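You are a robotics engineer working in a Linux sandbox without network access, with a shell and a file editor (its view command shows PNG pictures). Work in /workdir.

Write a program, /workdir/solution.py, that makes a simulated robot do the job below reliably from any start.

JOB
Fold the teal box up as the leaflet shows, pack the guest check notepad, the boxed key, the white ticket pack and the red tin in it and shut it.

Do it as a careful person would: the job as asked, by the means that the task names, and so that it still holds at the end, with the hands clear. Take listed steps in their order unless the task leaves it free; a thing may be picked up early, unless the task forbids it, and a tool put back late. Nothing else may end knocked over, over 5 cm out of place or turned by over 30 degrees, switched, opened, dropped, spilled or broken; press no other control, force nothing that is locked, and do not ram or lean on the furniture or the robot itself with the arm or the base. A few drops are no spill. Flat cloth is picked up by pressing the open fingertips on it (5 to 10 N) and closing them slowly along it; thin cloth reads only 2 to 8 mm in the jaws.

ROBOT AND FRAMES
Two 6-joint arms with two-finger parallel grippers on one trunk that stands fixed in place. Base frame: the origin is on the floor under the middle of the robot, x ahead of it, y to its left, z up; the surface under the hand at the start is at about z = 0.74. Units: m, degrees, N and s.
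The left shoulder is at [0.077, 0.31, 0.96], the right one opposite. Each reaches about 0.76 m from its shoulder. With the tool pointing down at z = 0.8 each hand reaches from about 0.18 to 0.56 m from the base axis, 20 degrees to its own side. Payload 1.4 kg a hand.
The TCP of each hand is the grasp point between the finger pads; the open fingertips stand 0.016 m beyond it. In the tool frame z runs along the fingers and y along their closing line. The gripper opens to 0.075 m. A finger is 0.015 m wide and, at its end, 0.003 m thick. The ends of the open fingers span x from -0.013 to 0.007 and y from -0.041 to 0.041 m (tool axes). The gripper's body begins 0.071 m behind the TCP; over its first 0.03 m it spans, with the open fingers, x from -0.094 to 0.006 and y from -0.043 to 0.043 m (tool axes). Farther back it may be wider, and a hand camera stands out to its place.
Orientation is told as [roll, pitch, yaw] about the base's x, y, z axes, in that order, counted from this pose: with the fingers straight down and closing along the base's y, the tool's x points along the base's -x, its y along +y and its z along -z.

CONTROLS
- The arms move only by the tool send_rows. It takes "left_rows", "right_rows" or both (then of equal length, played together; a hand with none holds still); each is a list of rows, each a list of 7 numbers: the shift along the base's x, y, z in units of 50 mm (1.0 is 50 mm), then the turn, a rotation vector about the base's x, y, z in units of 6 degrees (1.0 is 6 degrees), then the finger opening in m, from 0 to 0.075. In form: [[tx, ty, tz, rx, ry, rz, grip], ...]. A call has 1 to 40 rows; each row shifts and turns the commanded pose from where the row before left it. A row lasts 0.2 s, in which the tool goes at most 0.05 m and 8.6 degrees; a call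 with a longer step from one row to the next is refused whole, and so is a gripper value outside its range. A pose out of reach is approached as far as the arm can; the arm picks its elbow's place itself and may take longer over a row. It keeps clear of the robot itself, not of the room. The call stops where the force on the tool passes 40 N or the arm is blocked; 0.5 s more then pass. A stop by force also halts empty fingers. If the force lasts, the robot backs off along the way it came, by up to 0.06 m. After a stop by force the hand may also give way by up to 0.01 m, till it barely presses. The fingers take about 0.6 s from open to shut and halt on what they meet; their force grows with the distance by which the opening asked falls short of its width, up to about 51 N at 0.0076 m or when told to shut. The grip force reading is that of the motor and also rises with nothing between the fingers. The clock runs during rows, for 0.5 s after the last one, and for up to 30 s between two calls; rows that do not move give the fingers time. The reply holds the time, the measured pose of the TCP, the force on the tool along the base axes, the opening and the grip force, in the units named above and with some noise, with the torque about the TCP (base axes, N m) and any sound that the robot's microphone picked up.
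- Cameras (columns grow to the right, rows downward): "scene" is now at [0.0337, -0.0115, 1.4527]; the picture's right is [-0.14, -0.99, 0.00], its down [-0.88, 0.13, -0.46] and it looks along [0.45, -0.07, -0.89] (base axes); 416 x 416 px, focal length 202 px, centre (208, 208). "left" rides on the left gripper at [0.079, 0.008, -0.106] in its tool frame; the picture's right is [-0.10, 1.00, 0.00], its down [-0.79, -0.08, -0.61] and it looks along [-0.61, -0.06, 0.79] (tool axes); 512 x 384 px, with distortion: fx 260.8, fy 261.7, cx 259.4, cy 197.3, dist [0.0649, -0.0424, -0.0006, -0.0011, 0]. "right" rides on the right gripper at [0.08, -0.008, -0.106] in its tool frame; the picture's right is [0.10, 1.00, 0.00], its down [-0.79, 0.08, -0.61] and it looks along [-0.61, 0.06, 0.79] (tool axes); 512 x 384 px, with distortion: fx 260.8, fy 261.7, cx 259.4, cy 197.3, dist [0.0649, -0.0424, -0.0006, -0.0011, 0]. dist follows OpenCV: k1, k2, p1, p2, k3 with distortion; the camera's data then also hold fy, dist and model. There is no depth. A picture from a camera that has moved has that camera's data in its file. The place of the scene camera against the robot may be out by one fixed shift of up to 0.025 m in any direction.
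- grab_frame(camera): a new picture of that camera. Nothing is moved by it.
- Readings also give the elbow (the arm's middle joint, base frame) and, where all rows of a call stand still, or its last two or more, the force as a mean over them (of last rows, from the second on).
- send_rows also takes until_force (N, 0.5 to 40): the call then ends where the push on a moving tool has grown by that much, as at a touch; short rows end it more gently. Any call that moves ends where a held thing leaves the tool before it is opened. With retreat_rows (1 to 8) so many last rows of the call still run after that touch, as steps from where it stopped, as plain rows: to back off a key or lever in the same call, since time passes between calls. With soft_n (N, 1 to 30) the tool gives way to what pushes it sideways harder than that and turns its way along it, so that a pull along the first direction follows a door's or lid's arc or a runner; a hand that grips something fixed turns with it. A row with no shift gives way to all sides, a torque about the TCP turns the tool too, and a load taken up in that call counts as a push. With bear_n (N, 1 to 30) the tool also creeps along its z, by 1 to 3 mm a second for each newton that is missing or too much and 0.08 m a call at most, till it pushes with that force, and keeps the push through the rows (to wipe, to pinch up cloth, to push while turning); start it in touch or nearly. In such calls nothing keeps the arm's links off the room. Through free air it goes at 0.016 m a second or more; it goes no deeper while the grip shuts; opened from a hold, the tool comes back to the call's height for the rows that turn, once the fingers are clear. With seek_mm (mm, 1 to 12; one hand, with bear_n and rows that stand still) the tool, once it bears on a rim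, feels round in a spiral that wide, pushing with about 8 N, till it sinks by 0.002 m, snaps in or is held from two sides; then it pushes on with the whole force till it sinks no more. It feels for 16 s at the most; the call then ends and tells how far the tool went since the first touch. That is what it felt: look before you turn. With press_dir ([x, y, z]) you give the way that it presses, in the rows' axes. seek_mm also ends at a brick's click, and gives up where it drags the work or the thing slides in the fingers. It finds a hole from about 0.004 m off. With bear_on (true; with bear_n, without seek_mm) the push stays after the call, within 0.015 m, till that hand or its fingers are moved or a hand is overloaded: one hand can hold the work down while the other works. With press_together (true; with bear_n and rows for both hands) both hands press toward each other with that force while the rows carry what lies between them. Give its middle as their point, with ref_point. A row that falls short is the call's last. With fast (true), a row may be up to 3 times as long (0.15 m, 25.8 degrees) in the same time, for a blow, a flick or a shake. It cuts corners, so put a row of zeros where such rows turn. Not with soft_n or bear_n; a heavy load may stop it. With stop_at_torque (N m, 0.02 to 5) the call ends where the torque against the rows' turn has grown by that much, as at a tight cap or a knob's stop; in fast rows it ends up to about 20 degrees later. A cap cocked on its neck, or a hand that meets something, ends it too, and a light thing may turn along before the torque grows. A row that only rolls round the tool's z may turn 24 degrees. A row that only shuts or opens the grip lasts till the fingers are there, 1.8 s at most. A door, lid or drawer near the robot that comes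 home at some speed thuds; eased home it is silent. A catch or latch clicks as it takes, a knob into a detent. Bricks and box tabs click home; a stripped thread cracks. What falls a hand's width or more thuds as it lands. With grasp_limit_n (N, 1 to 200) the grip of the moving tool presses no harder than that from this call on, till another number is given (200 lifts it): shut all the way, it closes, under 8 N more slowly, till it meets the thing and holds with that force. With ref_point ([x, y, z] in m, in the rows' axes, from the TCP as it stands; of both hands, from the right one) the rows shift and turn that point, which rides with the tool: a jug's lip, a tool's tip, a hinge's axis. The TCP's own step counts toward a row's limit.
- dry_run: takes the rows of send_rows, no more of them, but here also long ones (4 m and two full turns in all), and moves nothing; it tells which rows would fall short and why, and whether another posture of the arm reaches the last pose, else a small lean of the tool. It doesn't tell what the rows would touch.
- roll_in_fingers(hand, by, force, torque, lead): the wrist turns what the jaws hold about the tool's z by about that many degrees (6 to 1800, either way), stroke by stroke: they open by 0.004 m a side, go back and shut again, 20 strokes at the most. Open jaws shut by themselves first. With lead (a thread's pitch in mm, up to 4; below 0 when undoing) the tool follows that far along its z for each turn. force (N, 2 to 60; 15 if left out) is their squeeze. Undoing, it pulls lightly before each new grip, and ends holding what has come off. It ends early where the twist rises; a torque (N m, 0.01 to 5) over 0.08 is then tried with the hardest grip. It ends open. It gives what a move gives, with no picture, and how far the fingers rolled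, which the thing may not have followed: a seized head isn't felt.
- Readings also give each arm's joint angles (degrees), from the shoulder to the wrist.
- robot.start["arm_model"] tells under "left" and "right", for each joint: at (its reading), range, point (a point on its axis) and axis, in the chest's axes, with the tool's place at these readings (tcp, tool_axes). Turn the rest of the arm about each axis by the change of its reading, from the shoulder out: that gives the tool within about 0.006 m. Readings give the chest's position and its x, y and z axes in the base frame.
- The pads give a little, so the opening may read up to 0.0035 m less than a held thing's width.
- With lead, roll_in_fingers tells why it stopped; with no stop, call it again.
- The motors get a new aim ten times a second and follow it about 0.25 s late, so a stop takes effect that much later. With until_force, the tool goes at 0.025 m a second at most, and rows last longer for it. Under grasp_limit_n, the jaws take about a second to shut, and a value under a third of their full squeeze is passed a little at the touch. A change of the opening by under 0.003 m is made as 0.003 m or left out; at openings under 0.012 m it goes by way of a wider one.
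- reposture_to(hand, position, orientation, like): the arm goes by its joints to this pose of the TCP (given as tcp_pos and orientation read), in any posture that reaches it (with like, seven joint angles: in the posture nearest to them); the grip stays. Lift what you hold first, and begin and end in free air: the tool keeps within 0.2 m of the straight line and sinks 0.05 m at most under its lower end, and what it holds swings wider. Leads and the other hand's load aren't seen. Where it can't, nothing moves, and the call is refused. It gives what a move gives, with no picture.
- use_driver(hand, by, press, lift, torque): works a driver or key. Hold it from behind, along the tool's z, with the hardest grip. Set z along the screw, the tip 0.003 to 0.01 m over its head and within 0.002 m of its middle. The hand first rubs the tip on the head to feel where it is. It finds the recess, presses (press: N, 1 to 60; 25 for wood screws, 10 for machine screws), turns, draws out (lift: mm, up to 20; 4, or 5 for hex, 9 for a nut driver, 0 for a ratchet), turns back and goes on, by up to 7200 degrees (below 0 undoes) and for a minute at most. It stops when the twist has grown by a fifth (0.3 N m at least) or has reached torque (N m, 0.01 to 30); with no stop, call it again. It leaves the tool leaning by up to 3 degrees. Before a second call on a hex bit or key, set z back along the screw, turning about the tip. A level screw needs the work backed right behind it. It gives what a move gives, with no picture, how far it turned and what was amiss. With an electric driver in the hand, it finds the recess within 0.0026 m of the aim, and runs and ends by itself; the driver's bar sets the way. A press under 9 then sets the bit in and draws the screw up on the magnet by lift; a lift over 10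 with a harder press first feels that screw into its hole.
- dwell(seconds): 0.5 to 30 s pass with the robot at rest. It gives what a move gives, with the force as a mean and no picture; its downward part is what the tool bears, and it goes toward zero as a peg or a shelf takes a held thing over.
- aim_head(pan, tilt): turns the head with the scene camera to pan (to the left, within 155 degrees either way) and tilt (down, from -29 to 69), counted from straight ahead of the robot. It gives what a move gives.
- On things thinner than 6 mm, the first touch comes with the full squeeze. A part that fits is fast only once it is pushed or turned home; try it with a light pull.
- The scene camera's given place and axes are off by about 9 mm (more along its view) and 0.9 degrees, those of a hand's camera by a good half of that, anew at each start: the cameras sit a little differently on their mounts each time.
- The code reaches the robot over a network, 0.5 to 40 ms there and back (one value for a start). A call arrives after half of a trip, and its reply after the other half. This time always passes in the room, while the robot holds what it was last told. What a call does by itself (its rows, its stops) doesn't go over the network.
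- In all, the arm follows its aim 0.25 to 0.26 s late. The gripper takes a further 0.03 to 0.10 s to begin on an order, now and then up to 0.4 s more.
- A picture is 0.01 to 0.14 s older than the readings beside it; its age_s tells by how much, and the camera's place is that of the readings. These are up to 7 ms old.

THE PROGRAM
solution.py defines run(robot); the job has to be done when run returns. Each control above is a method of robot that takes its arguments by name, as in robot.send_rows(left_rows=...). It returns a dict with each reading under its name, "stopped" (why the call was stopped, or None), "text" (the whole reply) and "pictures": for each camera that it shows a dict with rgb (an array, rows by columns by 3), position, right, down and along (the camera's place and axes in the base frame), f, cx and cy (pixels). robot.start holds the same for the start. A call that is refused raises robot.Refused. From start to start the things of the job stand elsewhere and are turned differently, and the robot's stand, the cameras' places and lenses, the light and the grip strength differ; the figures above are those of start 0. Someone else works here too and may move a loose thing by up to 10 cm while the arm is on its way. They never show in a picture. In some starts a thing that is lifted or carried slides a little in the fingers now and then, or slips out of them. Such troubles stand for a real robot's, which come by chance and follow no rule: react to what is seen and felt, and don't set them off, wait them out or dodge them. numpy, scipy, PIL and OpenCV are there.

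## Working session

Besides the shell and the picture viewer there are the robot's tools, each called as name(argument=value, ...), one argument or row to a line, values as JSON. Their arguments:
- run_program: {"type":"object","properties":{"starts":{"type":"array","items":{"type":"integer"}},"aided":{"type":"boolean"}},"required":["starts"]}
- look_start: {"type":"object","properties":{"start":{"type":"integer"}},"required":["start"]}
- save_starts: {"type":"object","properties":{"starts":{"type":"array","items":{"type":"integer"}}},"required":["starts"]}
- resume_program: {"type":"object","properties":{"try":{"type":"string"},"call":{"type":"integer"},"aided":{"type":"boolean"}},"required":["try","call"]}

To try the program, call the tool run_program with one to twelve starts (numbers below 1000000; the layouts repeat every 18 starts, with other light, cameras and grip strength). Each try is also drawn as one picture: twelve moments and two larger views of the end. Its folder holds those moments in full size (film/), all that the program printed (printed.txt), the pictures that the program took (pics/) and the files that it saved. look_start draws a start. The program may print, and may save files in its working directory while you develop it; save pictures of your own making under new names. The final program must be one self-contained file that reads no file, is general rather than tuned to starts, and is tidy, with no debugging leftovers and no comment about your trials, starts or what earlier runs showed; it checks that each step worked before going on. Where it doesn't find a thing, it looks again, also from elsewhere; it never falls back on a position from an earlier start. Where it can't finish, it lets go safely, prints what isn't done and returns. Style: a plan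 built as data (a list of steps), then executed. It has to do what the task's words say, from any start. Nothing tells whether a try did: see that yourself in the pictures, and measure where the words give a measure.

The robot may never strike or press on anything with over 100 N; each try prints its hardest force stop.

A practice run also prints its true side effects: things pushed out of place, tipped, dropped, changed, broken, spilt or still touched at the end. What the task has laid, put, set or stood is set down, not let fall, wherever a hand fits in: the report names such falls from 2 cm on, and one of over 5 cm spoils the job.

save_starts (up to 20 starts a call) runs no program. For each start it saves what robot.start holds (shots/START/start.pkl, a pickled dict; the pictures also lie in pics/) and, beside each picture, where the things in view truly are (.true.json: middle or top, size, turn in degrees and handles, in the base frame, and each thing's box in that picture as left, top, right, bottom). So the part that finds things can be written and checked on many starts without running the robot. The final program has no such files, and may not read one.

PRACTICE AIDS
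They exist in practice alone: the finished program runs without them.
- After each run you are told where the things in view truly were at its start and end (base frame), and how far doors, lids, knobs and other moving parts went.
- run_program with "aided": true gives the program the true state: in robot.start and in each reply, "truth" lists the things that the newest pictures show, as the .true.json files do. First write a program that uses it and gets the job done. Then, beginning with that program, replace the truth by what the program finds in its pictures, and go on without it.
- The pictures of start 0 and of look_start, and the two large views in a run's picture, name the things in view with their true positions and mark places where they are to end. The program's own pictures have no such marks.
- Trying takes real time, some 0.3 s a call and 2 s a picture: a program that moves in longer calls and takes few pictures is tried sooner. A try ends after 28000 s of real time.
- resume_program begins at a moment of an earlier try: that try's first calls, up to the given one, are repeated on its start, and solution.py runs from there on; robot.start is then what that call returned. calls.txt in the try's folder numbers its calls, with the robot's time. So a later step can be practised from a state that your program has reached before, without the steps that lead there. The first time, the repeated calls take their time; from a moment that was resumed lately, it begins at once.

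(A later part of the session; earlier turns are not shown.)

run_program(
  starts=[1000,1001,1002,1003,1004,1005,1006,1007,1008,1009],
)

```text
start 1000: the program ran to its end; ended at 1204 s after 667 calls; force stops 0; side effects: none; picture: runs/082_start1000/film.png
truly, at the start (base frame, m): teal box middle [0.37, -0.303, 0.741], turned 23.0 degrees; guest check notepad middle [0.447, 0.144, 0.748], turned -171.0 degrees; teal box inside top [0.37, -0.302, 0.742], turned 23.0 degrees; boxed key middle [0.303, 0.177, 0.748], turned -86.0 degrees; white ticket pack middle [0.551, 0.187, 0.748], turned 117.0 degrees; red tin middle [0.227, 0.114, 0.748], turned -7.0 degrees; teal box lid middle [0.293, -0.118, 0.741], turned to -0.0 degrees (shut 90.0, open 0.0); teal box back wall middle [0.331, -0.208, 0.741], turned to -0.0 degrees (shut 90.0, open 0.0); teal box right lid wing middle [0.401, -0.068, 0.741], turned to 0.0 degrees (shut 90.0, open 0.0); teal box lid flap middle [0.256, -0.03, 0.741], turned to -0.0 degrees (shut 90.0, open 0.0); teal box left lid wing middle [0.182, -0.16, 0.741], turned to 0.0 degrees (shut 90.0, open 0.0); teal box right back ear middle [0.45, -0.16, 0.741], turned to 0.0 degrees (shut 90.0, open 0.0); teal box left back ear middle [0.213, -0.259, 0.741], turned to 0.0 degrees (shut 90.0, open 0.0); teal box right side middle [0.489, -0.253, 0.741], turned to 0.0 degrees (shut 90.0, open 0.0); teal box left side middle [0.252, -0.352, 0.741], turned to 0.0 degrees (shut 90.0, open 0.0); teal box front wall middle [0.41, -0.397, 0.741], turned to -0.0 degrees (shut 90.0, open 0.0)
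truly, at the end (base frame, m): white ticket pack middle [0.404, -0.377, 0.766], turned -68.0 degrees; red tin middle [0.381, -0.328, 0.766], turned 23.0 degrees; teal box left lid wing middle [0.302, -0.388, 0.774], turned to 90.7 degrees (shut 90.0, open 0.0); teal box left side middle [0.299, -0.391, 0.769], turned to 89.4 degrees (shut 90.0, open 0.0); teal box wall top middle [0.419, -0.422, 0.796], turned to 88.4 degrees (shut 90.0, open 0.0); teal box lid middle [0.391, -0.35, 0.795], turned to 92.8 degrees (shut 90.0, open 0.0); teal box lid flap middle [0.417, -0.417, 0.771], turned to 87.1 degrees (shut 90.0, open 0.0); teal box inner wall middle [0.418, -0.42, 0.769], turned to 90.9 degrees (shut 90.0, open 0.0); teal box front wall middle [0.42, -0.425, 0.769], turned to 89.5 degrees (shut 90.0, open 0.0); short divider middle [0.266, -0.625, 0.755], turned -90.0 degrees; short divider middle [0.3, -0.625, 0.755], turned -90.0 degrees; long divider middle [0.334, -0.625, 0.755], turned -90.0 degrees; teal box back wall middle [0.366, -0.284, 0.769], turned to 87.9 degrees (shut 90.0, open 0.0); divider rest middle [0.3, -0.625, 0.746], turned -90.0 degrees; teal box right side middle [0.487, -0.318, 0.769], turned to 90.1 degrees (shut 90.0, open 0.0); keepsake box lid middle [0.471, -0.609, 0.756], turned -90.0 degrees
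truly, parts that move: teal box lid turns from 90 (shut) to 0 (open) degrees: -0 at the start, -1.6 to 92.8 on the way, 92.8 at the end; teal box back wall turns from 90 (shut) to 0 (open) degrees: -0 at the start, -1.3 to 90.4 on the way, 87.9 at the end; teal box right lid wing turns from 90 (shut) to 0 (open) degrees: 0 at the start, 0 to 157.3 on the way, 93.9 at the end; teal box lid flap turns from 90 (shut) to 0 (open) degrees: -0 at the start, -0.1 to 105.6 on the way, 87.1 at the end; teal box left lid wing turns from 90 (shut) to 0 (open) degrees: 0 at the start, 0 to 153.3 on the way, 90.7 at the end; teal box right back ear turns from 90 (shut) to 0 (open) degrees: 0 at the start, -18.1 to 148 on the way, 86.8 at the end; teal box left back ear turns from 90 (shut) to 0 (open) degrees: 0 at the start, -12.7 to 151.7 on the way, 83.8 at the end; teal box right side turns from 90 (shut) to 0 (open) degrees: 0 at the start, 0 to 145.7 on the way, 90.1 at the end
done 667

start 1001: the program ran to its end; ended at 1221 s after 662 calls; force stops 0; side effects: none; picture: runs/082_start1001/film.png
truly, at the start (base frame, m): teal box middle [0.461, -0.283, 0.741], turned 1.0 degrees; guest check notepad middle [0.45, 0.146, 0.748], turned 33.0 degrees; teal box inside top [0.461, -0.282, 0.742], turned 1.0 degrees; boxed key middle [0.331, 0.182, 0.748], turned -72.0 degrees; white ticket pack middle [0.654, 0.215, 0.748], turned 34.0 degrees; red tin middle [0.549, 0.235, 0.748], turned -85.0 degrees; teal box left lid wing middle [0.339, -0.08, 0.741], turned to 0.0 degrees (shut 90.0, open 0.0); teal box left back ear middle [0.331, -0.183, 0.741], turned to 0.0 degrees (shut 90.0, open 0.0); teal box lid middle [0.458, -0.082, 0.741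], turned to 0.0 degrees (shut 90.0, open 0.0); teal box back wall middle [0.46, -0.181, 0.741], turned to -0.0 degrees (shut 90.0, open 0.0); teal box lid flap middle [0.456, 0.012, 0.741], turned to -0.0 degrees (shut 90.0, open 0.0); teal box left side middle [0.333, -0.285, 0.741], turned to 0.0 degrees (shut 90.0, open 0.0); teal box right lid wing middle [0.577, -0.076, 0.741], turned to 0.0 degrees (shut 90.0, open 0.0); teal box right back ear middle [0.588, -0.179, 0.741], turned to 0.0 degrees (shut 90.0, open 0.0); teal box left front ear middle [0.335, -0.386, 0.741], turned to -0.0 degrees (shut 90.0, open 0.0); teal box front wall middle [0.463, -0.385, 0.741], turned to -0.0 degrees (shut 90.0, open 0.0)
truly, at the end (base frame, m): red tin middle [0.409, -0.322, 0.766], turned 41.0 degrees; teal box left lid wing middle [0.33, -0.384, 0.775], turned to 91.6 degrees (shut 90.0, open 0.0); teal box left side middle [0.327, -0.387, 0.769], turned to 89.6 degrees (shut 90.0, open 0.0); teal box lid middle [0.419, -0.346, 0.796], turned to 92.2 degrees (shut 90.0, open 0.0); teal box wall top middle [0.447, -0.42, 0.796], turned to 87.2 degrees (shut 90.0, open 0.0); teal box lid flap middle [0.445, -0.414, 0.772], turned to 87.7 degrees (shut 90.0, open 0.0); teal box inner wall middle [0.446, -0.417, 0.769], turned to 92.1 degrees (shut 90.0, open 0.0); teal box front wall middle [0.448, -0.422, 0.769], turned to 89.5 degrees (shut 90.0, open 0.0); short divider middle [0.366, -0.625, 0.755], turned -90.0 degrees; teal box back wall middle [0.395, -0.281, 0.769], turned to 87.8 degrees (shut 90.0, open 0.0); short divider middle [0.4, -0.625, 0.755], turned -90.0 degrees; divider rest middle [0.4, -0.625, 0.746], turned -90.0 degrees; long divider middle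 [0.434, -0.625, 0.755], turned -90.0 degrees; teal box right lid wing middle [0.512, -0.316, 0.775], turned to 91.6 degrees (shut 90.0, open 0.0); teal box right side middle [0.516, -0.316, 0.769], turned to 89.3 degrees (shut 90.0, open 0.0); keepsake box lid middle [0.57, -0.608, 0.756], turned -90.0 degrees
truly, parts that move: teal box left lid wing turns from 90 (shut) to 0 (open) degrees: 0 at the start, 0 to 154.5 on the way, 91.6 at the end; teal box left back ear turns from 90 (shut) to 0 (open) degrees: 0 at the start, -14.3 to 152.6 on the way, 88.8 at the end; teal box lid turns from 90 (shut) to 0 (open) degrees: 0 at the start, -1.2 to 92.2 on the way, 92.2 at the end; teal box back wall turns from 90 (shut) to 0 (open) degrees: -0 at the start, -0.5 to 90.4 on the way, 87.8 at the end; teal box lid flap turns from 90 (shut) to 0 (open) degrees: -0 at the start, -0 to 113.9 on the way, 87.7 at the end; teal box left side turns from 90 (shut) to 0 (open) degrees: 0 at the start, 0 to 144.8 on the way, 89.6 at the end; teal box right lid wing turns from 90 (shut) to 0 (open) degrees: 0 at the start, 0 to 154.3 on the way, 91.6 at the end; teal box right back ear turns from 90 (shut) to 0 (open) degrees: 0 at the start, -12.3 to 153 on the way, 89.1 at the end
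done 662

start 1002: the program ran to its end; ended at 1231 s after 682 calls; force stops 0; side effects: none; picture: runs/082_start1002/film.png
truly, at the start (base frame, m): teal box middle [0.342, -0.277, 0.741], turned -9.0 degrees; guest check notepad middle [0.563, 0.017, 0.748], turned -119.0 degrees; teal box inside top [0.342, -0.276, 0.742], turned -9.0 degrees; boxed key middle [0.247, 0.076, 0.748], turned -99.0 degrees; white ticket pack middle [0.398, 0.131, 0.748], turned 80.0 degrees; red tin middle [0.239, -0.055, 0.75], turned -145.0 degrees; teal box left lid wing middle [0.259, -0.056, 0.741], turned to -0.0 degrees (shut 90.0, open 0.0); teal box left side middle [0.215, -0.256, 0.741], turned to 0.0 degrees (shut 90.0, open 0.0); teal box back wall middle [0.359, -0.177, 0.741], turned to -0.0 degrees (shut 90.0, open 0.0); teal box lid flap middle [0.391, 0.014, 0.741], turned to 0.0 degrees (shut 90.0, open 0.0); teal box left back ear middle [0.232, -0.156, 0.741], turned to 0.0 degrees (shut 90.0, open 0.0); teal box front wall middle [0.325, -0.378, 0.741], turned to -0.0 degrees (shut 90.0, open 0.0); teal box left front ear middle [0.199, -0.356, 0.741], turned to -0.0 degrees (shut 90.0, open 0.0); teal box lid middle [0.375, -0.079, 0.741], turned to 0.0 degrees (shut 90.0, open 0.0); teal box wall top middle [0.32, -0.408, 0.741], turned to -0.0 degrees (shut 90.0, open 0.0); teal box right side middle [0.469, -0.299, 0.741], turned to -0.0 degrees (shut 90.0, open 0.0)
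truly, at the end (base frame, m): guest check notepad middle [0.402, -0.301, 0.75], turned -66.0 degrees; boxed key middle [0.429, -0.353, 0.75], turned 24.0 degrees; white ticket pack middle [0.433, -0.352, 0.766], turned -66.0 degrees; red tin middle [0.408, -0.302, 0.766], turned -103.0 degrees; teal box left lid wing middle [0.329, -0.368, 0.774], turned to 91.4 degrees (shut 90.0, open 0.0); teal box left side middle [0.326, -0.371, 0.769], turned to 89.4 degrees (shut 90.0, open 0.0); teal box wall top middle [0.448, -0.396, 0.796], turned to 88.6 degrees (shut 90.0, open 0.0); teal box lid middle [0.417, -0.325, 0.795], turned to 92.7 degrees (shut 90.0, open 0.0); teal box lid flap middle [0.446, -0.391, 0.771], turned to 87.2 degrees (shut 90.0, open 0.0); teal box inner wall middle [0.447, -0.394, 0.769], turned to 90.6 degrees (shut 90.0, open 0.0); teal box front wall middle [0.449, -0.398, 0.769], turned to 89.5 degrees (shut 90.0, open 0.0); teal box back wall middle [0.388, -0.261, 0.769], turned to 87.8 degrees (shut 90.0, open 0.0); short divider middle [0.266, -0.725, 0.755], turned -90.0 degrees; short divider middle [0.3, -0.725, 0.755], turned -90.0 degrees; long divider middle [0.334, -0.725, 0.755], turned -90.0 degrees; divider rest middle [0.3, -0.725, 0.746], turned -90.0 degrees
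truly, parts that move: teal box left lid wing turns from 90 (shut) to 0 (open) degrees: -0 at the start, -0 to 154.5 on the way, 91.4 at the end; teal box left side turns from 90 (shut) to 0 (open) degrees: 0 at the start, 0 to 145.2 on the way, 89.4 at the end; teal box back wall turns from 90 (shut) to 0 (open) degrees: -0 at the start, -1.3 to 90.4 on the way, 87.8 at the end; teal box lid flap turns from 90 (shut) to 0 (open) degrees: 0 at the start, -0.1 to 105.5 on the way, 87.2 at the end; teal box left back ear turns from 90 (shut) to 0 (open) degrees: 0 at the start, -16.5 to 152.9 on the way, 88.9 at the end; teal box front wall turns from 90 (shut) to 0 (open) degrees: -0 at the start, -0.2 to 90.5 on the way, 89.5 at the end; teal box left front ear turns from 90 (shut) to 0 (open) degrees: -0 at the start, -16.6 to 152 on the way, 89.6 at the end; teal box lid turns from 90 (shut) to 0 (open) degrees: 0 at the start, -1.5 to 92.7 on the way, 92.7 at the end
done 682

start 1003: the program ran to its end; ended at 1253 s after 700 calls; force stops 0; side effects: none; picture: runs/082_start1003/film.png
truly, at the start (base frame, m): teal box middle [0.405, -0.343, 0.741], turned 3.0 degrees; guest check notepad middle [0.367, 0.122, 0.748], turned 31.0 degrees; teal box inside top [0.405, -0.342, 0.742], turned 3.0 degrees; boxed key middle [0.257, 0.08, 0.748], turned -89.0 degrees; white ticket pack middle [0.46, 0.024, 0.748], turned -9.0 degrees; red tin middle [0.505, 0.14, 0.748], turned 125.0 degrees; teal box lid middle [0.396, -0.142, 0.741], turned to 0.0 degrees (shut 90.0, open 0.0); teal box back wall middle [0.4, -0.241, 0.741], turned to -0.0 degrees (shut 90.0, open 0.0); teal box left lid wing middle [0.277, -0.144, 0.741], turned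 to 0.0 degrees (shut 90.0, open 0.0); teal box left back ear middle [0.272, -0.248, 0.741], turned to 0.0 degrees (shut 90.0, open 0.0); teal box lid flap middle [0.391, -0.048, 0.741], turned to -0.0 degrees (shut 90.0, open 0.0); teal box right lid wing middle [0.514, -0.133, 0.741], turned to 0.0 degrees (shut 90.0, open 0.0); teal box right back ear middle [0.528, -0.236, 0.741], turned to 0.0 degrees (shut 90.0, open 0.0); teal box left side middle [0.277, -0.349, 0.741], turned to 0.0 degrees (shut 90.0, open 0.0); teal box right side middle [0.534, -0.337, 0.741], turned to 0.0 degrees (shut 90.0, open 0.0); leaflet middle [0.659, -0.155, 0.873], turned -84.0 degrees
truly, at the end (base frame, m): red tin middle [0.373, -0.364, 0.766], turned 163.0 degrees; teal box left lid wing middle [0.294, -0.426, 0.774], turned to 88.1 degrees (shut 90.0, open 0.0); teal box left side middle [0.292, -0.43, 0.769], turned to 89.5 degrees (shut 90.0, open 0.0); teal box lid middle [0.385, -0.388, 0.795], turned to 93.0 degrees (shut 90.0, open 0.0); teal box wall top middle [0.413, -0.461, 0.796], turned to 88.1 degrees (shut 90.0, open 0.0); teal box inner wall middle [0.412, -0.459, 0.769], turned to 91.1 degrees (shut 90.0, open 0.0); teal box front wall middle [0.414, -0.463, 0.769], turned to 89.5 degrees (shut 90.0, open 0.0); teal box back wall middle [0.36, -0.323, 0.769], turned to 87.9 degrees (shut 90.0, open 0.0); teal box right side middle [0.481, -0.358, 0.769], turned to 90.6 degrees (shut 90.0, open 0.0); short divider middle [0.266, -0.725, 0.755], turned -90.0 degrees; short divider middle [0.3, -0.725, 0.755], turned -90.0 degrees; long divider middle [0.334, -0.725, 0.755], turned -90.0 degrees; divider rest middle [0.3, -0.725, 0.746], turned -90.0 degrees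; keepsake box lid middle [0.47, -0.708, 0.756], turned -90.0 degrees
truly, parts that move: teal box lid turns from 90 (shut) to 0 (open) degrees: 0 at the start, -1.4 to 93 on the way, 93 at the end; teal box back wall turns from 90 (shut) to 0 (open) degrees: -0 at the start, -0.8 to 90.4 on the way, 87.9 at the end; teal box left lid wing turns from 90 (shut) to 0 (open) degrees: 0 at the start, 0 to 153.5 on the way, 88.1 at the end; teal box left back ear turns from 90 (shut) to 0 (open) degrees: 0 at the start, -16.7 to 152.3 on the way, 90 at the end; teal box lid flap turns from 90 (shut) to 0 (open) degrees: -0 at the start, -0.1 to 105.3 on the way, 86.9 at the end; teal box right lid wing turns from 90 (shut) to 0 (open) degrees: 0 at the start, 0 to 155.1 on the way, 92.5 at the end; teal box right back ear turns from 90 (shut) to 0 (open) degrees: 0 at the start, -9.7 to 151.6 on the way, 87.5 at the end; teal box left side turns from 90 (shut) to 0 (open) degrees: 0 at the start, 0 to 145.3 on the way, 89.5 at the end
done 700

start 1004: the program ran to its end; ended at 1253 s after 701 calls; force stops 0; side effects: none; picture: runs/082_start1004/film.png
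truly, at the start (base frame, m): teal box middle [0.384, -0.247, 0.741], turned 1.0 degrees; guest check notepad middle [0.373, 0.163, 0.748], turned -19.0 degrees; teal box inside top [0.384, -0.246, 0.742], turned 1.0 degrees; boxed key middle [0.369, 0.265, 0.748], turned 173.0 degrees; white ticket pack middle [0.54, 0.109, 0.748], turned -123.0 degrees; red tin middle [0.462, 0.166, 0.748], turned 98.0 degrees; teal box left back ear middle [0.254, -0.147, 0.741], turned to 0.0 degrees (shut 90.0, open 0.0); teal box back wall middle [0.383, -0.145, 0.741], turned to -0.0 degrees (shut 90.0, open 0.0); teal box left lid wing middle [0.262, -0.044, 0.741], turned to 0.0 degrees (shut 90.0, open 0.0); teal box lid middle [0.381, -0.046, 0.741], turned to 0.0 degrees (shut 90.0, open 0.0); teal box left side middle [0.256, -0.249, 0.741], turned to 0.0 degrees (shut 90.0, open 0.0); teal box lid flap middle [0.38, 0.048, 0.741], turned to -0.0 degrees (shut 90.0, open 0.0); teal box right back ear middle [0.511, -0.143, 0.741], turned to 0.0 degrees (shut 90.0, open 0.0); teal box left front ear middle [0.257, -0.35, 0.741], turned to -0.0 degrees (shut 90.0, open 0.0); teal box right lid wing middle [0.5, -0.041, 0.741], turned to 0.0 degrees (shut 90.0, open 0.0); teal box front wall middle [0.386, -0.349, 0.741], turned to -0.0 degrees (shut 90.0, open 0.0)
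truly, at the end (base frame, m): white ticket pack middle [0.443, -0.358, 0.766], turned 115.0 degrees; red tin middle [0.417, -0.308, 0.766], turned 130.0 degrees; teal box left lid wing middle [0.342, -0.376, 0.773], turned to 95.2 degrees (shut 90.0, open 0.0); teal box left side middle [0.337, -0.379, 0.769], turned to 89.4 degrees (shut 90.0, open 0.0); short divider middle [0.266, -0.625, 0.755], turned -90.0 degrees; teal box lid middle [0.427, -0.333, 0.794], turned to 91.7 degrees (shut 90.0, open 0.0); teal box wall top middle [0.46, -0.402, 0.796], turned to 87.8 degrees (shut 90.0, open 0.0); short divider middle [0.3, -0.625, 0.755], turned -90.0 degrees; long divider middle [0.334, -0.625, 0.755], turned -90.0 degrees; divider rest middle [0.3, -0.625, 0.746], turned -90.0 degrees; teal box inner wall middle [0.458, -0.399, 0.769], turned to 91.5 degrees (shut 90.0, open 0.0); teal box lid flap middle [0.457, -0.397, 0.768], turned to 88.5 degrees (shut 90.0, open 0.0); teal box front wall middle [0.461, -0.404, 0.769], turned to 89.5 degrees (shut 90.0, open 0.0); teal box back wall middle [0.397, -0.268, 0.769], turned to 90.0 degrees (shut 90.0, open 0.0); keepsake box lid middle [0.47, -0.608, 0.756], turned -90.0 degrees; teal box right lid wing middle [0.518, -0.294, 0.773], turned to 88.1 degrees (shut 90.0, open 0.0)
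truly, parts that move: teal box left back ear turns from 90 (shut) to 0 (open) degrees: 0 at the start, -9.1 to 152.6 on the way, 88.7 at the end; teal box back wall turns from 90 (shut) to 0 (open) degrees: -0 at the start, -1.6 to 90.4 on the way, 90 at the end; teal box left lid wing turns from 90 (shut) to 0 (open) degrees: 0 at the start, 0 to 160.3 on the way, 95.2 at the end; teal box lid turns from 90 (shut) to 0 (open) degrees: 0 at the start, -1.3 to 91.7 on the way, 91.7 at the end; teal box left side turns from 90 (shut) to 0 (open) degrees: 0 at the start, 0 to 142.3 on the way, 89.4 at the end; teal box lid flap turns from 90 (shut) to 0 (open) degrees: -0 at the start, -0.1 to 117.5 on the way, 88.5 at the end; teal box right back ear turns from 90 (shut) to 0 (open) degrees: 0 at the start, -8.5 to 145 on the way, 90 at the end; teal box left front ear turns from 90 (shut) to 0 (open) degrees: -0 at the start, -9.1 to 152.4 on the way, 89.6 at the end
done 701

start 1005: the program ran to its end; ended at 27 s after 28 calls; force stops 0; side effects: none; picture: runs/082_start1005/film.png
truly, at the start (base frame, m): teal box middle [0.387, -0.188, 0.741], turned -18.0 degrees; guest check notepad middle [0.439, 0.121, 0.75], turned -90.0 degrees; teal box inside top [0.387, -0.186, 0.742], turned -18.0 degrees; boxed key middle [0.315, 0.125, 0.748], turned 63.0 degrees; white ticket pack middle [0.612, 0.144, 0.748], turned 91.0 degrees; red tin middle [0.598, 0.233, 0.748], turned 119.0 degrees; teal box left side middle [0.265, -0.147, 0.741], turned to 0.0 degrees (shut 90.0, open 0.0); teal box left lid wing middle [0.338, 0.044, 0.741], turned to 0.0 degrees (shut 90.0, open 0.0); teal box left back ear middle [0.297, -0.051, 0.741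], turned to 0.0 degrees (shut 90.0, open 0.0); teal box lid flap middle [0.479, 0.093, 0.741], turned to -0.0 degrees (shut 90.0, open 0.0); teal box back wall middle [0.419, -0.09, 0.741], turned to -0.0 degrees (shut 90.0, open 0.0); teal box left front ear middle [0.233, -0.244, 0.741], turned to 0.0 degrees (shut 90.0, open 0.0); teal box lid middle [0.449, 0.003, 0.741], turned to -0.0 degrees (shut 90.0, open 0.0); teal box front wall middle [0.355, -0.285, 0.741], turned to -0.0 degrees (shut 90.0, open 0.0); teal box wall top middle [0.346, -0.313, 0.741], turned to -0.0 degrees (shut 90.0, open 0.0); teal box inner wall middle [0.336, -0.341, 0.741], turned to -0.0 degrees (shut 90.0, open 0.0)
truly, at the end (base frame, m): teal box middle [0.387, -0.188, 0.741], turned -18.0 degrees; guest check notepad middle [0.439, 0.121, 0.75], turned -90.0 degrees; teal box inside top [0.387, -0.186, 0.742], turned -18.0 degrees; boxed key middle [0.315, 0.125, 0.748], turned 63.0 degrees; white ticket pack middle [0.612, 0.144, 0.748], turned 91.0 degrees; red tin middle [0.598, 0.233, 0.748], turned 119.0 degrees; teal box inner wall middle [0.336, -0.341, 0.741], turned to -0.0 degrees (shut 90.0, open 0.0); short divider middle [0.316, -0.625, 0.755], turned -90.0 degrees; teal box wall top middle [0.346, -0.313, 0.741], turned to -0.0 degrees (shut 90.0, open 0.0); short divider middle [0.35, -0.625, 0.755], turned -90.0 degrees; divider rest middle [0.35, -0.625, 0.746], turned -90.0 degrees; long divider middle [0.384, -0.625, 0.755], turned -90.0 degrees; teal box front wall middle [0.355, -0.285, 0.741], turned to -0.0 degrees (shut 90.0, open 0.0); teal box left front ear middle [0.233, -0.244, 0.741], turned to 0.0 degrees (shut 90.0, open 0.0); teal box right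 front ear middle [0.477, -0.324, 0.741], turned to -0.0 degrees (shut 90.0, open 0.0); teal box left side middle [0.265, -0.147, 0.741], turned to 0.0 degrees (shut 90.0, open 0.0)
truly, parts that move: teal box left side turns from 90 (shut) to 0 (open) degrees: 0 at the start, 0 to 0 on the way, 0 at the end; teal box left lid wing turns from 90 (shut) to 0 (open) degrees: 0 at the start, 0 to 0 on the way, 0 at the end; teal box left back ear turns from 90 (shut) to 0 (open) degrees: 0 at the start, 0 to 0 on the way, 0 at the end; teal box lid flap turns from 90 (shut) to 0 (open) degrees: -0 at the start, -0 to -0 on the way, -0 at the end; teal box back wall turns from 90 (shut) to 0 (open) degrees: -0 at the start, -0 to -0 on the way, -0 at the end; teal box left front ear turns from 90 (shut) to 0 (open) degrees: 0 at the start, 0 to 0 on the way, 0 at the end; teal box lid turns from 90 (shut) to 0 (open) degrees: -0 at the start, -0 to -0 on the way, -0 at the end; teal box front wall turns from 90 (shut) to 0 (open) degrees: -0 at the start, -0 to -0 on the way, -0 at the end
7 Trying again: the flat box was not found.
14 Trying again: the flat box was not found.
21 Trying again: the flat box was not found.
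28 STOPPED in step 0 the flat box was not found

start 1006: the program ran to its end; ended at 1352 s after 730 calls; force stops 0; side effects: none; picture: runs/082_start1006/film.png
truly, at the start (base frame, m): teal box middle [0.43, -0.277, 0.741], turned 15.0 degrees; guest check notepad middle [0.46, 0.153, 0.748], turned -28.0 degrees; teal box inside top [0.43, -0.276, 0.742], turned 15.0 degrees; boxed key middle [0.333, 0.161, 0.748], turned -73.0 degrees; white ticket pack middle [0.551, 0.19, 0.748], turned 160.0 degrees; red tin middle [0.67, 0.078, 0.748], turned 168.0 degrees; teal box back wall middle [0.404, -0.178, 0.741], turned to -0.0 degrees (shut 90.0, open 0.0); teal box lid middle [0.378, -0.083, 0.741], turned to 0.0 degrees (shut 90.0, open 0.0); teal box left back ear middle [0.28, -0.212, 0.741], turned to 0.0 degrees (shut 90.0, open 0.0); teal box left lid wing middle [0.263, -0.11, 0.741], turned to 0.0 degrees (shut 90.0, open 0.0); teal box left side middle [0.306, -0.31, 0.741], turned to 0.0 degrees (shut 90.0, open 0.0); teal box right back ear middle [0.528, -0.146, 0.741], turned to 0.0 degrees (shut 90.0, open 0.0); teal box lid flap middle [0.354, 0.008, 0.741], turned to -0.0 degrees (shut 90.0, open 0.0); teal box right lid wing middle [0.492, -0.049, 0.741], turned to 0.0 degrees (shut 90.0, open 0.0); teal box right side middle [0.554, -0.244, 0.741], turned to 0.0 degrees (shut 90.0, open 0.0); teal box front wall middle [0.457, -0.376, 0.741], turned to -0.0 degrees (shut 90.0, open 0.0)
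truly, at the end (base frame, m): teal box middle [0.419, -0.475, 0.741], turned 12.0 degrees; guest check notepad middle [0.411, -0.438, 0.75], turned -78.0 degrees; teal box inside top [0.419, -0.474, 0.742], turned 12.0 degrees; boxed key middle [0.427, -0.492, 0.75], turned 12.0 degrees; white ticket pack middle [0.422, -0.491, 0.766], turned 103.0 degrees; red tin middle [0.413, -0.436, 0.766], turned 105.0 degrees; teal box left lid wing middle [0.29, -0.353, 0.847], turned to 78.6 degrees (shut 90.0, open 0.0); teal box lid flap middle [0.38, -0.288, 0.908], turned to 68.1 degrees (shut 90.0, open 0.0); teal box left side middle [0.32, -0.496, 0.769], turned to 89.1 degrees (shut 90.0, open 0.0); teal box left back ear middle [0.334, -0.42, 0.769], turned to 90.2 degrees (shut 90.0, open 0.0); teal box lid middle [0.386, -0.318, 0.831], turned to 15.2 degrees (shut 90.0, open 0.0); teal box wall top middle [0.434, -0.546, 0.796], turned to 87.6 degrees (shut 90.0, open 0.0); teal box back wall middle [0.399, -0.381, 0.758], turned to 37.8 degrees (shut 90.0, open 0.0); teal box inner wall middle [0.434, -0.544, 0.769], turned to 91.7 degrees (shut 90.0, open 0.0); teal box front wall middle [0.435, -0.549, 0.769], turned to 89.5 degrees (shut 90.0, open 0.0); teal box right lid wing middle [0.484, -0.312, 0.847], turned to 91.5 degrees (shut 90.0, open 0.0)
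truly, parts that move: teal box back wall turns from 90 (shut) to 0 (open) degrees: -0 at the start, -1 to 90.5 on the way, 37.8 at the end; teal box lid turns from 90 (shut) to 0 (open) degrees: 0 at the start, -1.3 to 42.8 on the way, 15.2 at the end; teal box left back ear turns from 90 (shut) to 0 (open) degrees: 0 at the start, -13.9 to 152.3 on the way, 90.2 at the end; teal box left lid wing turns from 90 (shut) to 0 (open) degrees: 0 at the start, 0 to 154.9 on the way, 78.6 at the end; teal box left side turns from 90 (shut) to 0 (open) degrees: 0 at the start, 0 to 144.6 on the way, 89.1 at the end; teal box right back ear turns from 90 (shut) to 0 (open) degrees: 0 at the start, -10.1 to 152.4 on the way, 90.1 at the end; teal box lid flap turns from 90 (shut) to 0 (open) degrees: -0 at the start, -0 to 120.8 on the way, 68.1 at the end; teal box right lid wing turns from 90 (shut) to 0 (open) degrees: 0 at the start, 0 to 153.7 on the way, 91.5 at the end
727 Trying again: the lid did not stay shut.
728 Trying again: the box does not look as it should.
729 Trying again: the box does not look as it should.
730 STOPPED in step 17 the box does not look as it should

start 1007: the program ran to its end; ended at 1222 s after 667 calls; force stops 0; side effects: none; picture: runs/082_start1007/film.png
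truly, at the start (base frame, m): teal box middle [0.402, -0.272, 0.741], turned 18.0 degrees; guest check notepad middle [0.433, 0.203, 0.748], turned -15.0 degrees; teal box inside top [0.402, -0.271, 0.742], turned 18.0 degrees; boxed key middle [0.321, 0.165, 0.748], turned -65.0 degrees; white ticket pack middle [0.567, 0.214, 0.748], turned -99.0 degrees; red tin middle [0.553, 0.074, 0.748], turned 68.0 degrees; teal box left back ear middle [0.249, -0.215, 0.741], turned to 0.0 degrees (shut 90.0, open 0.0); teal box back wall middle [0.371, -0.175, 0.741], turned to -0.0 degrees (shut 90.0, open 0.0); teal box left lid wing middle [0.226, -0.114, 0.741], turned to 0.0 degrees (shut 90.0, open 0.0); teal box lid middle [0.34, -0.081, 0.741], turned to -0.0 degrees (shut 90.0, open 0.0); teal box left side middle [0.28, -0.312, 0.741], turned to 0.0 degrees (shut 90.0, open 0.0); teal box lid flap middle [0.311, 0.008, 0.741], turned to -0.0 degrees (shut 90.0, open 0.0); teal box right lid wing middle [0.452, -0.041, 0.741], turned to 0.0 degrees (shut 90.0, open 0.0); teal box right back ear middle [0.493, -0.136, 0.741], turned to 0.0 degrees (shut 90.0, open 0.0); teal box right side middle [0.524, -0.233, 0.741], turned to 0.0 degrees (shut 90.0, open 0.0); teal box left front ear middle [0.311, -0.408, 0.741], turned to -0.0 degrees (shut 90.0, open 0.0)
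truly, at the end (base frame, m): white ticket pack middle [0.446, -0.339, 0.766], turned 115.0 degrees; red tin middle [0.42, -0.287, 0.766], turned 101.0 degrees; teal box left lid wing middle [0.343, -0.355, 0.774], turned to 91.9 degrees (shut 90.0, open 0.0); teal box left side middle [0.34, -0.359, 0.769], turned to 89.4 degrees (shut 90.0, open 0.0); short divider middle [0.316, -0.625, 0.755], turned -90.0 degrees; teal box wall top middle [0.462, -0.383, 0.796], turned to 88.2 degrees (shut 90.0, open 0.0); teal box lid middle [0.43, -0.312, 0.795], turned to 92.9 degrees (shut 90.0, open 0.0); short divider middle [0.35, -0.625, 0.755], turned -90.0 degrees; divider rest middle [0.35, -0.625, 0.746], turned -90.0 degrees; teal box lid flap middle [0.46, -0.377, 0.771], turned to 87.0 degrees (shut 90.0, open 0.0); teal box inner wall middle [0.461, -0.38, 0.769], turned to 91.1 degrees (shut 90.0, open 0.0); teal box front wall middle [0.463, -0.385, 0.769], turned to 89.5 degrees (shut 90.0, open 0.0); long divider middle [0.384, -0.625, 0.755], turned -90.0 degrees; teal box back wall middle [0.401, -0.248, 0.769], turned to 87.9 degrees (shut 90.0, open 0.0); keepsake box lid middle [0.52, -0.608, 0.756], turned -90.0 degrees; teal box right side middle [0.524, -0.275, 0.769], turned to 90.4 degrees (shut 90.0, open 0.0)
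truly, parts that move: teal box left back ear turns from 90 (shut) to 0 (open) degrees: 0 at the start, -14.6 to 152.5 on the way, 90 at the end; teal box back wall turns from 90 (shut) to 0 (open) degrees: -0 at the start, -1.2 to 90.4 on the way, 87.9 at the end; teal box left lid wing turns from 90 (shut) to 0 (open) degrees: 0 at the start, 0 to 155.1 on the way, 91.9 at the end; teal box lid turns from 90 (shut) to 0 (open) degrees: -0 at the start, -1 to 92.9 on the way, 92.9 at the end; teal box left side turns from 90 (shut) to 0 (open) degrees: 0 at the start, 0 to 145 on the way, 89.4 at the end; teal box lid flap turns from 90 (shut) to 0 (open) degrees: -0 at the start, -0.1 to 105.1 on the way, 87 at the end; teal box right lid wing turns from 90 (shut) to 0 (open) degrees: 0 at the start, 0 to 152.4 on the way, 91 at the end; teal box right back ear turns from 90 (shut) to 0 (open) degrees: 0 at the start, -8 to 150 on the way, 87.9 at the end
done 667

start 1008: the program ran to its end; ended at 1186 s after 661 calls; force stops 0; side effects: none; picture: runs/082_start1008/film.png
truly, at the start (base frame, m): teal box middle [0.442, -0.293, 0.741], turned -3.0 degrees; guest check notepad middle [0.525, 0.176, 0.748], turned 109.0 degrees; teal box inside top [0.442, -0.292, 0.742], turned -3.0 degrees; boxed key middle [0.41, 0.143, 0.748], turned -101.0 degrees; white ticket pack middle [0.635, 0.149, 0.748], turned 20.0 degrees; red tin middle [0.408, 0.257, 0.748], turned 173.0 degrees; teal box left lid wing middle [0.332, -0.084, 0.741], turned to 0.0 degrees (shut 90.0, open 0.0); teal box left back ear middle [0.318, -0.186, 0.741], turned to 0.0 degrees (shut 90.0, open 0.0); teal box lid middle [0.451, -0.093, 0.741], turned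 to 0.0 degrees (shut 90.0, open 0.0); teal box back wall middle [0.446, -0.191, 0.741], turned to -0.0 degrees (shut 90.0, open 0.0); teal box left side middle [0.313, -0.288, 0.741], turned to 0.0 degrees (shut 90.0, open 0.0); teal box lid flap middle [0.455, 0.001, 0.741], turned to -0.0 degrees (shut 90.0, open 0.0); teal box right lid wing middle [0.57, -0.095, 0.741], turned to 0.0 degrees (shut 90.0, open 0.0); teal box left front ear middle [0.309, -0.389, 0.741], turned to -0.0 degrees (shut 90.0, open 0.0); teal box right back ear middle [0.575, -0.198, 0.741], turned to 0.0 degrees (shut 90.0, open 0.0); teal box front wall middle [0.437, -0.396, 0.741], turned to -0.0 degrees (shut 90.0, open 0.0)
truly, at the end (base frame, m): red tin middle [0.417, -0.333, 0.766], turned 112.0 degrees; teal box left lid wing middle [0.328, -0.38, 0.774], turned to 91.8 degrees (shut 90.0, open 0.0); teal box left side middle [0.324, -0.383, 0.769], turned to 89.4 degrees (shut 90.0, open 0.0); teal box wall top middle [0.438, -0.434, 0.796], turned to 86.6 degrees (shut 90.0, open 0.0); teal box lid middle [0.423, -0.357, 0.795], turned to 92.7 degrees (shut 90.0, open 0.0); teal box lid flap middle [0.437, -0.428, 0.771], turned to 87.2 degrees (shut 90.0, open 0.0); teal box inner wall middle [0.438, -0.431, 0.769], turned to 92.6 degrees (shut 90.0, open 0.0); teal box front wall middle [0.439, -0.436, 0.769], turned to 89.5 degrees (shut 90.0, open 0.0); short divider middle [0.366, -0.625, 0.755], turned -90.0 degrees; teal box back wall middle [0.409, -0.289, 0.769], turned to 87.9 degrees (shut 90.0, open 0.0); short divider middle [0.4, -0.625, 0.755], turned -90.0 degrees; divider rest middle [0.4, -0.625, 0.746], turned -90.0 degrees; long divider middle [0.434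, -0.625, 0.755], turned -90.0 degrees; teal box right lid wing middle [0.518, -0.341, 0.774], turned to 91.0 degrees (shut 90.0, open 0.0); teal box right side middle [0.523, -0.343, 0.769], turned to 89.4 degrees (shut 90.0, open 0.0); keepsake box lid middle [0.57, -0.608, 0.756], turned -90.0 degrees
truly, parts that move: teal box left lid wing turns from 90 (shut) to 0 (open) degrees: 0 at the start, 0 to 154.7 on the way, 91.8 at the end; teal box left back ear turns from 90 (shut) to 0 (open) degrees: 0 at the start, -13.9 to 152.7 on the way, 90 at the end; teal box lid turns from 90 (shut) to 0 (open) degrees: 0 at the start, -1.6 to 92.7 on the way, 92.7 at the end; teal box back wall turns from 90 (shut) to 0 (open) degrees: -0 at the start, -1.2 to 90.4 on the way, 87.9 at the end; teal box left side turns from 90 (shut) to 0 (open) degrees: 0 at the start, 0 to 144.7 on the way, 89.4 at the end; teal box lid flap turns from 90 (shut) to 0 (open) degrees: -0 at the start, -0 to 105.3 on the way, 87.2 at the end; teal box right lid wing turns from 90 (shut) to 0 (open) degrees: 0 at the start, 0 to 153.5 on the way, 91 at the end; teal box left front ear turns from 90 (shut) to 0 (open) degrees: -0 at the start, -13.9 to 152.4 on the way, 89.6 at the end
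done 661

start 1009: the program ran to its end; ended at 1283 s after 724 calls; force stops 0; side effects: none; picture: runs/082_start1009/film.png
truly, at the start (base frame, m): teal box middle [0.343, -0.285, 0.741], turned 16.0 degrees; guest check notepad middle [0.361, 0.087, 0.749], turned -176.0 degrees; teal box inside top [0.342, -0.284, 0.742], turned 16.0 degrees; boxed key middle [0.237, 0.056, 0.75], turned -81.0 degrees; white ticket pack middle [0.497, 0.046, 0.748], turned 26.0 degrees; red tin middle [0.491, -0.046, 0.748], turned -142.0 degrees; teal box back wall middle [0.314, -0.187, 0.741], turned to -0.0 degrees (shut 90.0, open 0.0); teal box right back ear middle [0.437, -0.152, 0.741], turned to 0.0 degrees (shut 90.0, open 0.0); teal box lid middle [0.287, -0.092, 0.741], turned to -0.0 degrees (shut 90.0, open 0.0); teal box right side middle [0.466, -0.249, 0.741], turned to 0.0 degrees (shut 90.0, open 0.0); teal box left back ear middle [0.191, -0.223, 0.741], turned to 0.0 degrees (shut 90.0, open 0.0); teal box left side middle [0.219, -0.321, 0.741], turned to -0.0 degrees (shut 90.0, open 0.0); teal box right lid wing middle [0.4, -0.055, 0.741], turned to 0.0 degrees (shut 90.0, open 0.0); teal box front wall middle [0.371, -0.383, 0.741], turned to -0.0 degrees (shut 90.0, open 0.0); teal box left lid wing middle [0.171, -0.122, 0.741], turned to 0.0 degrees (shut 90.0, open 0.0); teal box wall top middle [0.379, -0.412, 0.741], turned to -0.0 degrees (shut 90.0, open 0.0)
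truly, at the end (base frame, m): white ticket pack middle [0.416, -0.383, 0.766], turned 110.0 degrees; red tin middle [0.397, -0.329, 0.766], turned 52.0 degrees; teal box left lid wing middle [0.313, -0.388, 0.773], turned to 90.4 degrees (shut 90.0, open 0.0); teal box left side middle [0.31, -0.392, 0.769], turned to 89.4 degrees (shut 90.0, open 0.0); teal box wall top middle [0.43, -0.426, 0.796], turned to 88.3 degrees (shut 90.0, open 0.0); teal box lid middle [0.404, -0.353, 0.795], turned to 93.1 degrees (shut 90.0, open 0.0); teal box lid flap middle [0.428, -0.42, 0.77], turned to 86.9 degrees (shut 90.0, open 0.0); teal box inner wall middle [0.429, -0.423, 0.769], turned to 90.9 degrees (shut 90.0, open 0.0); teal box front wall middle [0.43, -0.428, 0.769], turned to 89.5 degrees (shut 90.0, open 0.0); teal box back wall middle [0.38, -0.287, 0.769], turned to 87.9 degrees (shut 90.0, open 0.0); teal box right back ear middle [0.449, -0.266, 0.768], turned to 89.5 degrees (shut 90.0, open 0.0); teal box right lid wing middle [0.497, -0.323, 0.773], turned to 88.8 degrees (shut 90.0, open 0.0); short divider middle [0.266, -0.725, 0.755], turned -90.0 degrees; teal box right side middle [0.5, -0.324, 0.769], turned to 90.3 degrees (shut 90.0, open 0.0); short divider middle [0.3, -0.725, 0.755], turned -90.0 degrees; long divider middle [0.334, -0.725, 0.755], turned -90.0 degrees
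truly, parts that move: teal box back wall turns from 90 (shut) to 0 (open) degrees: -0 at the start, -1.2 to 90.4 on the way, 87.9 at the end; teal box right back ear turns from 90 (shut) to 0 (open) degrees: 0 at the start, -12.2 to 149.4 on the way, 89.5 at the end; teal box lid turns from 90 (shut) to 0 (open) degrees: -0 at the start, -1.5 to 93.1 on the way, 93.1 at the end; teal box right side turns from 90 (shut) to 0 (open) degrees: 0 at the start, 0 to 144.2 on the way, 90.3 at the end; teal box left back ear turns from 90 (shut) to 0 (open) degrees: 0 at the start, -13.7 to 152.3 on the way, 88.6 at the end; teal box left side turns from 90 (shut) to 0 (open) degrees: -0 at the start, -0 to 144.6 on the way, 89.4 at the end; teal box right lid wing turns from 90 (shut) to 0 (open) degrees: 0 at the start, 0 to 153.3 on the way, 88.8 at the end; teal box front wall turns from 90 (shut) to 0 (open) degrees: -0 at the start, -0.2 to 90.7 on the way, 89.5 at the end
done 724
```

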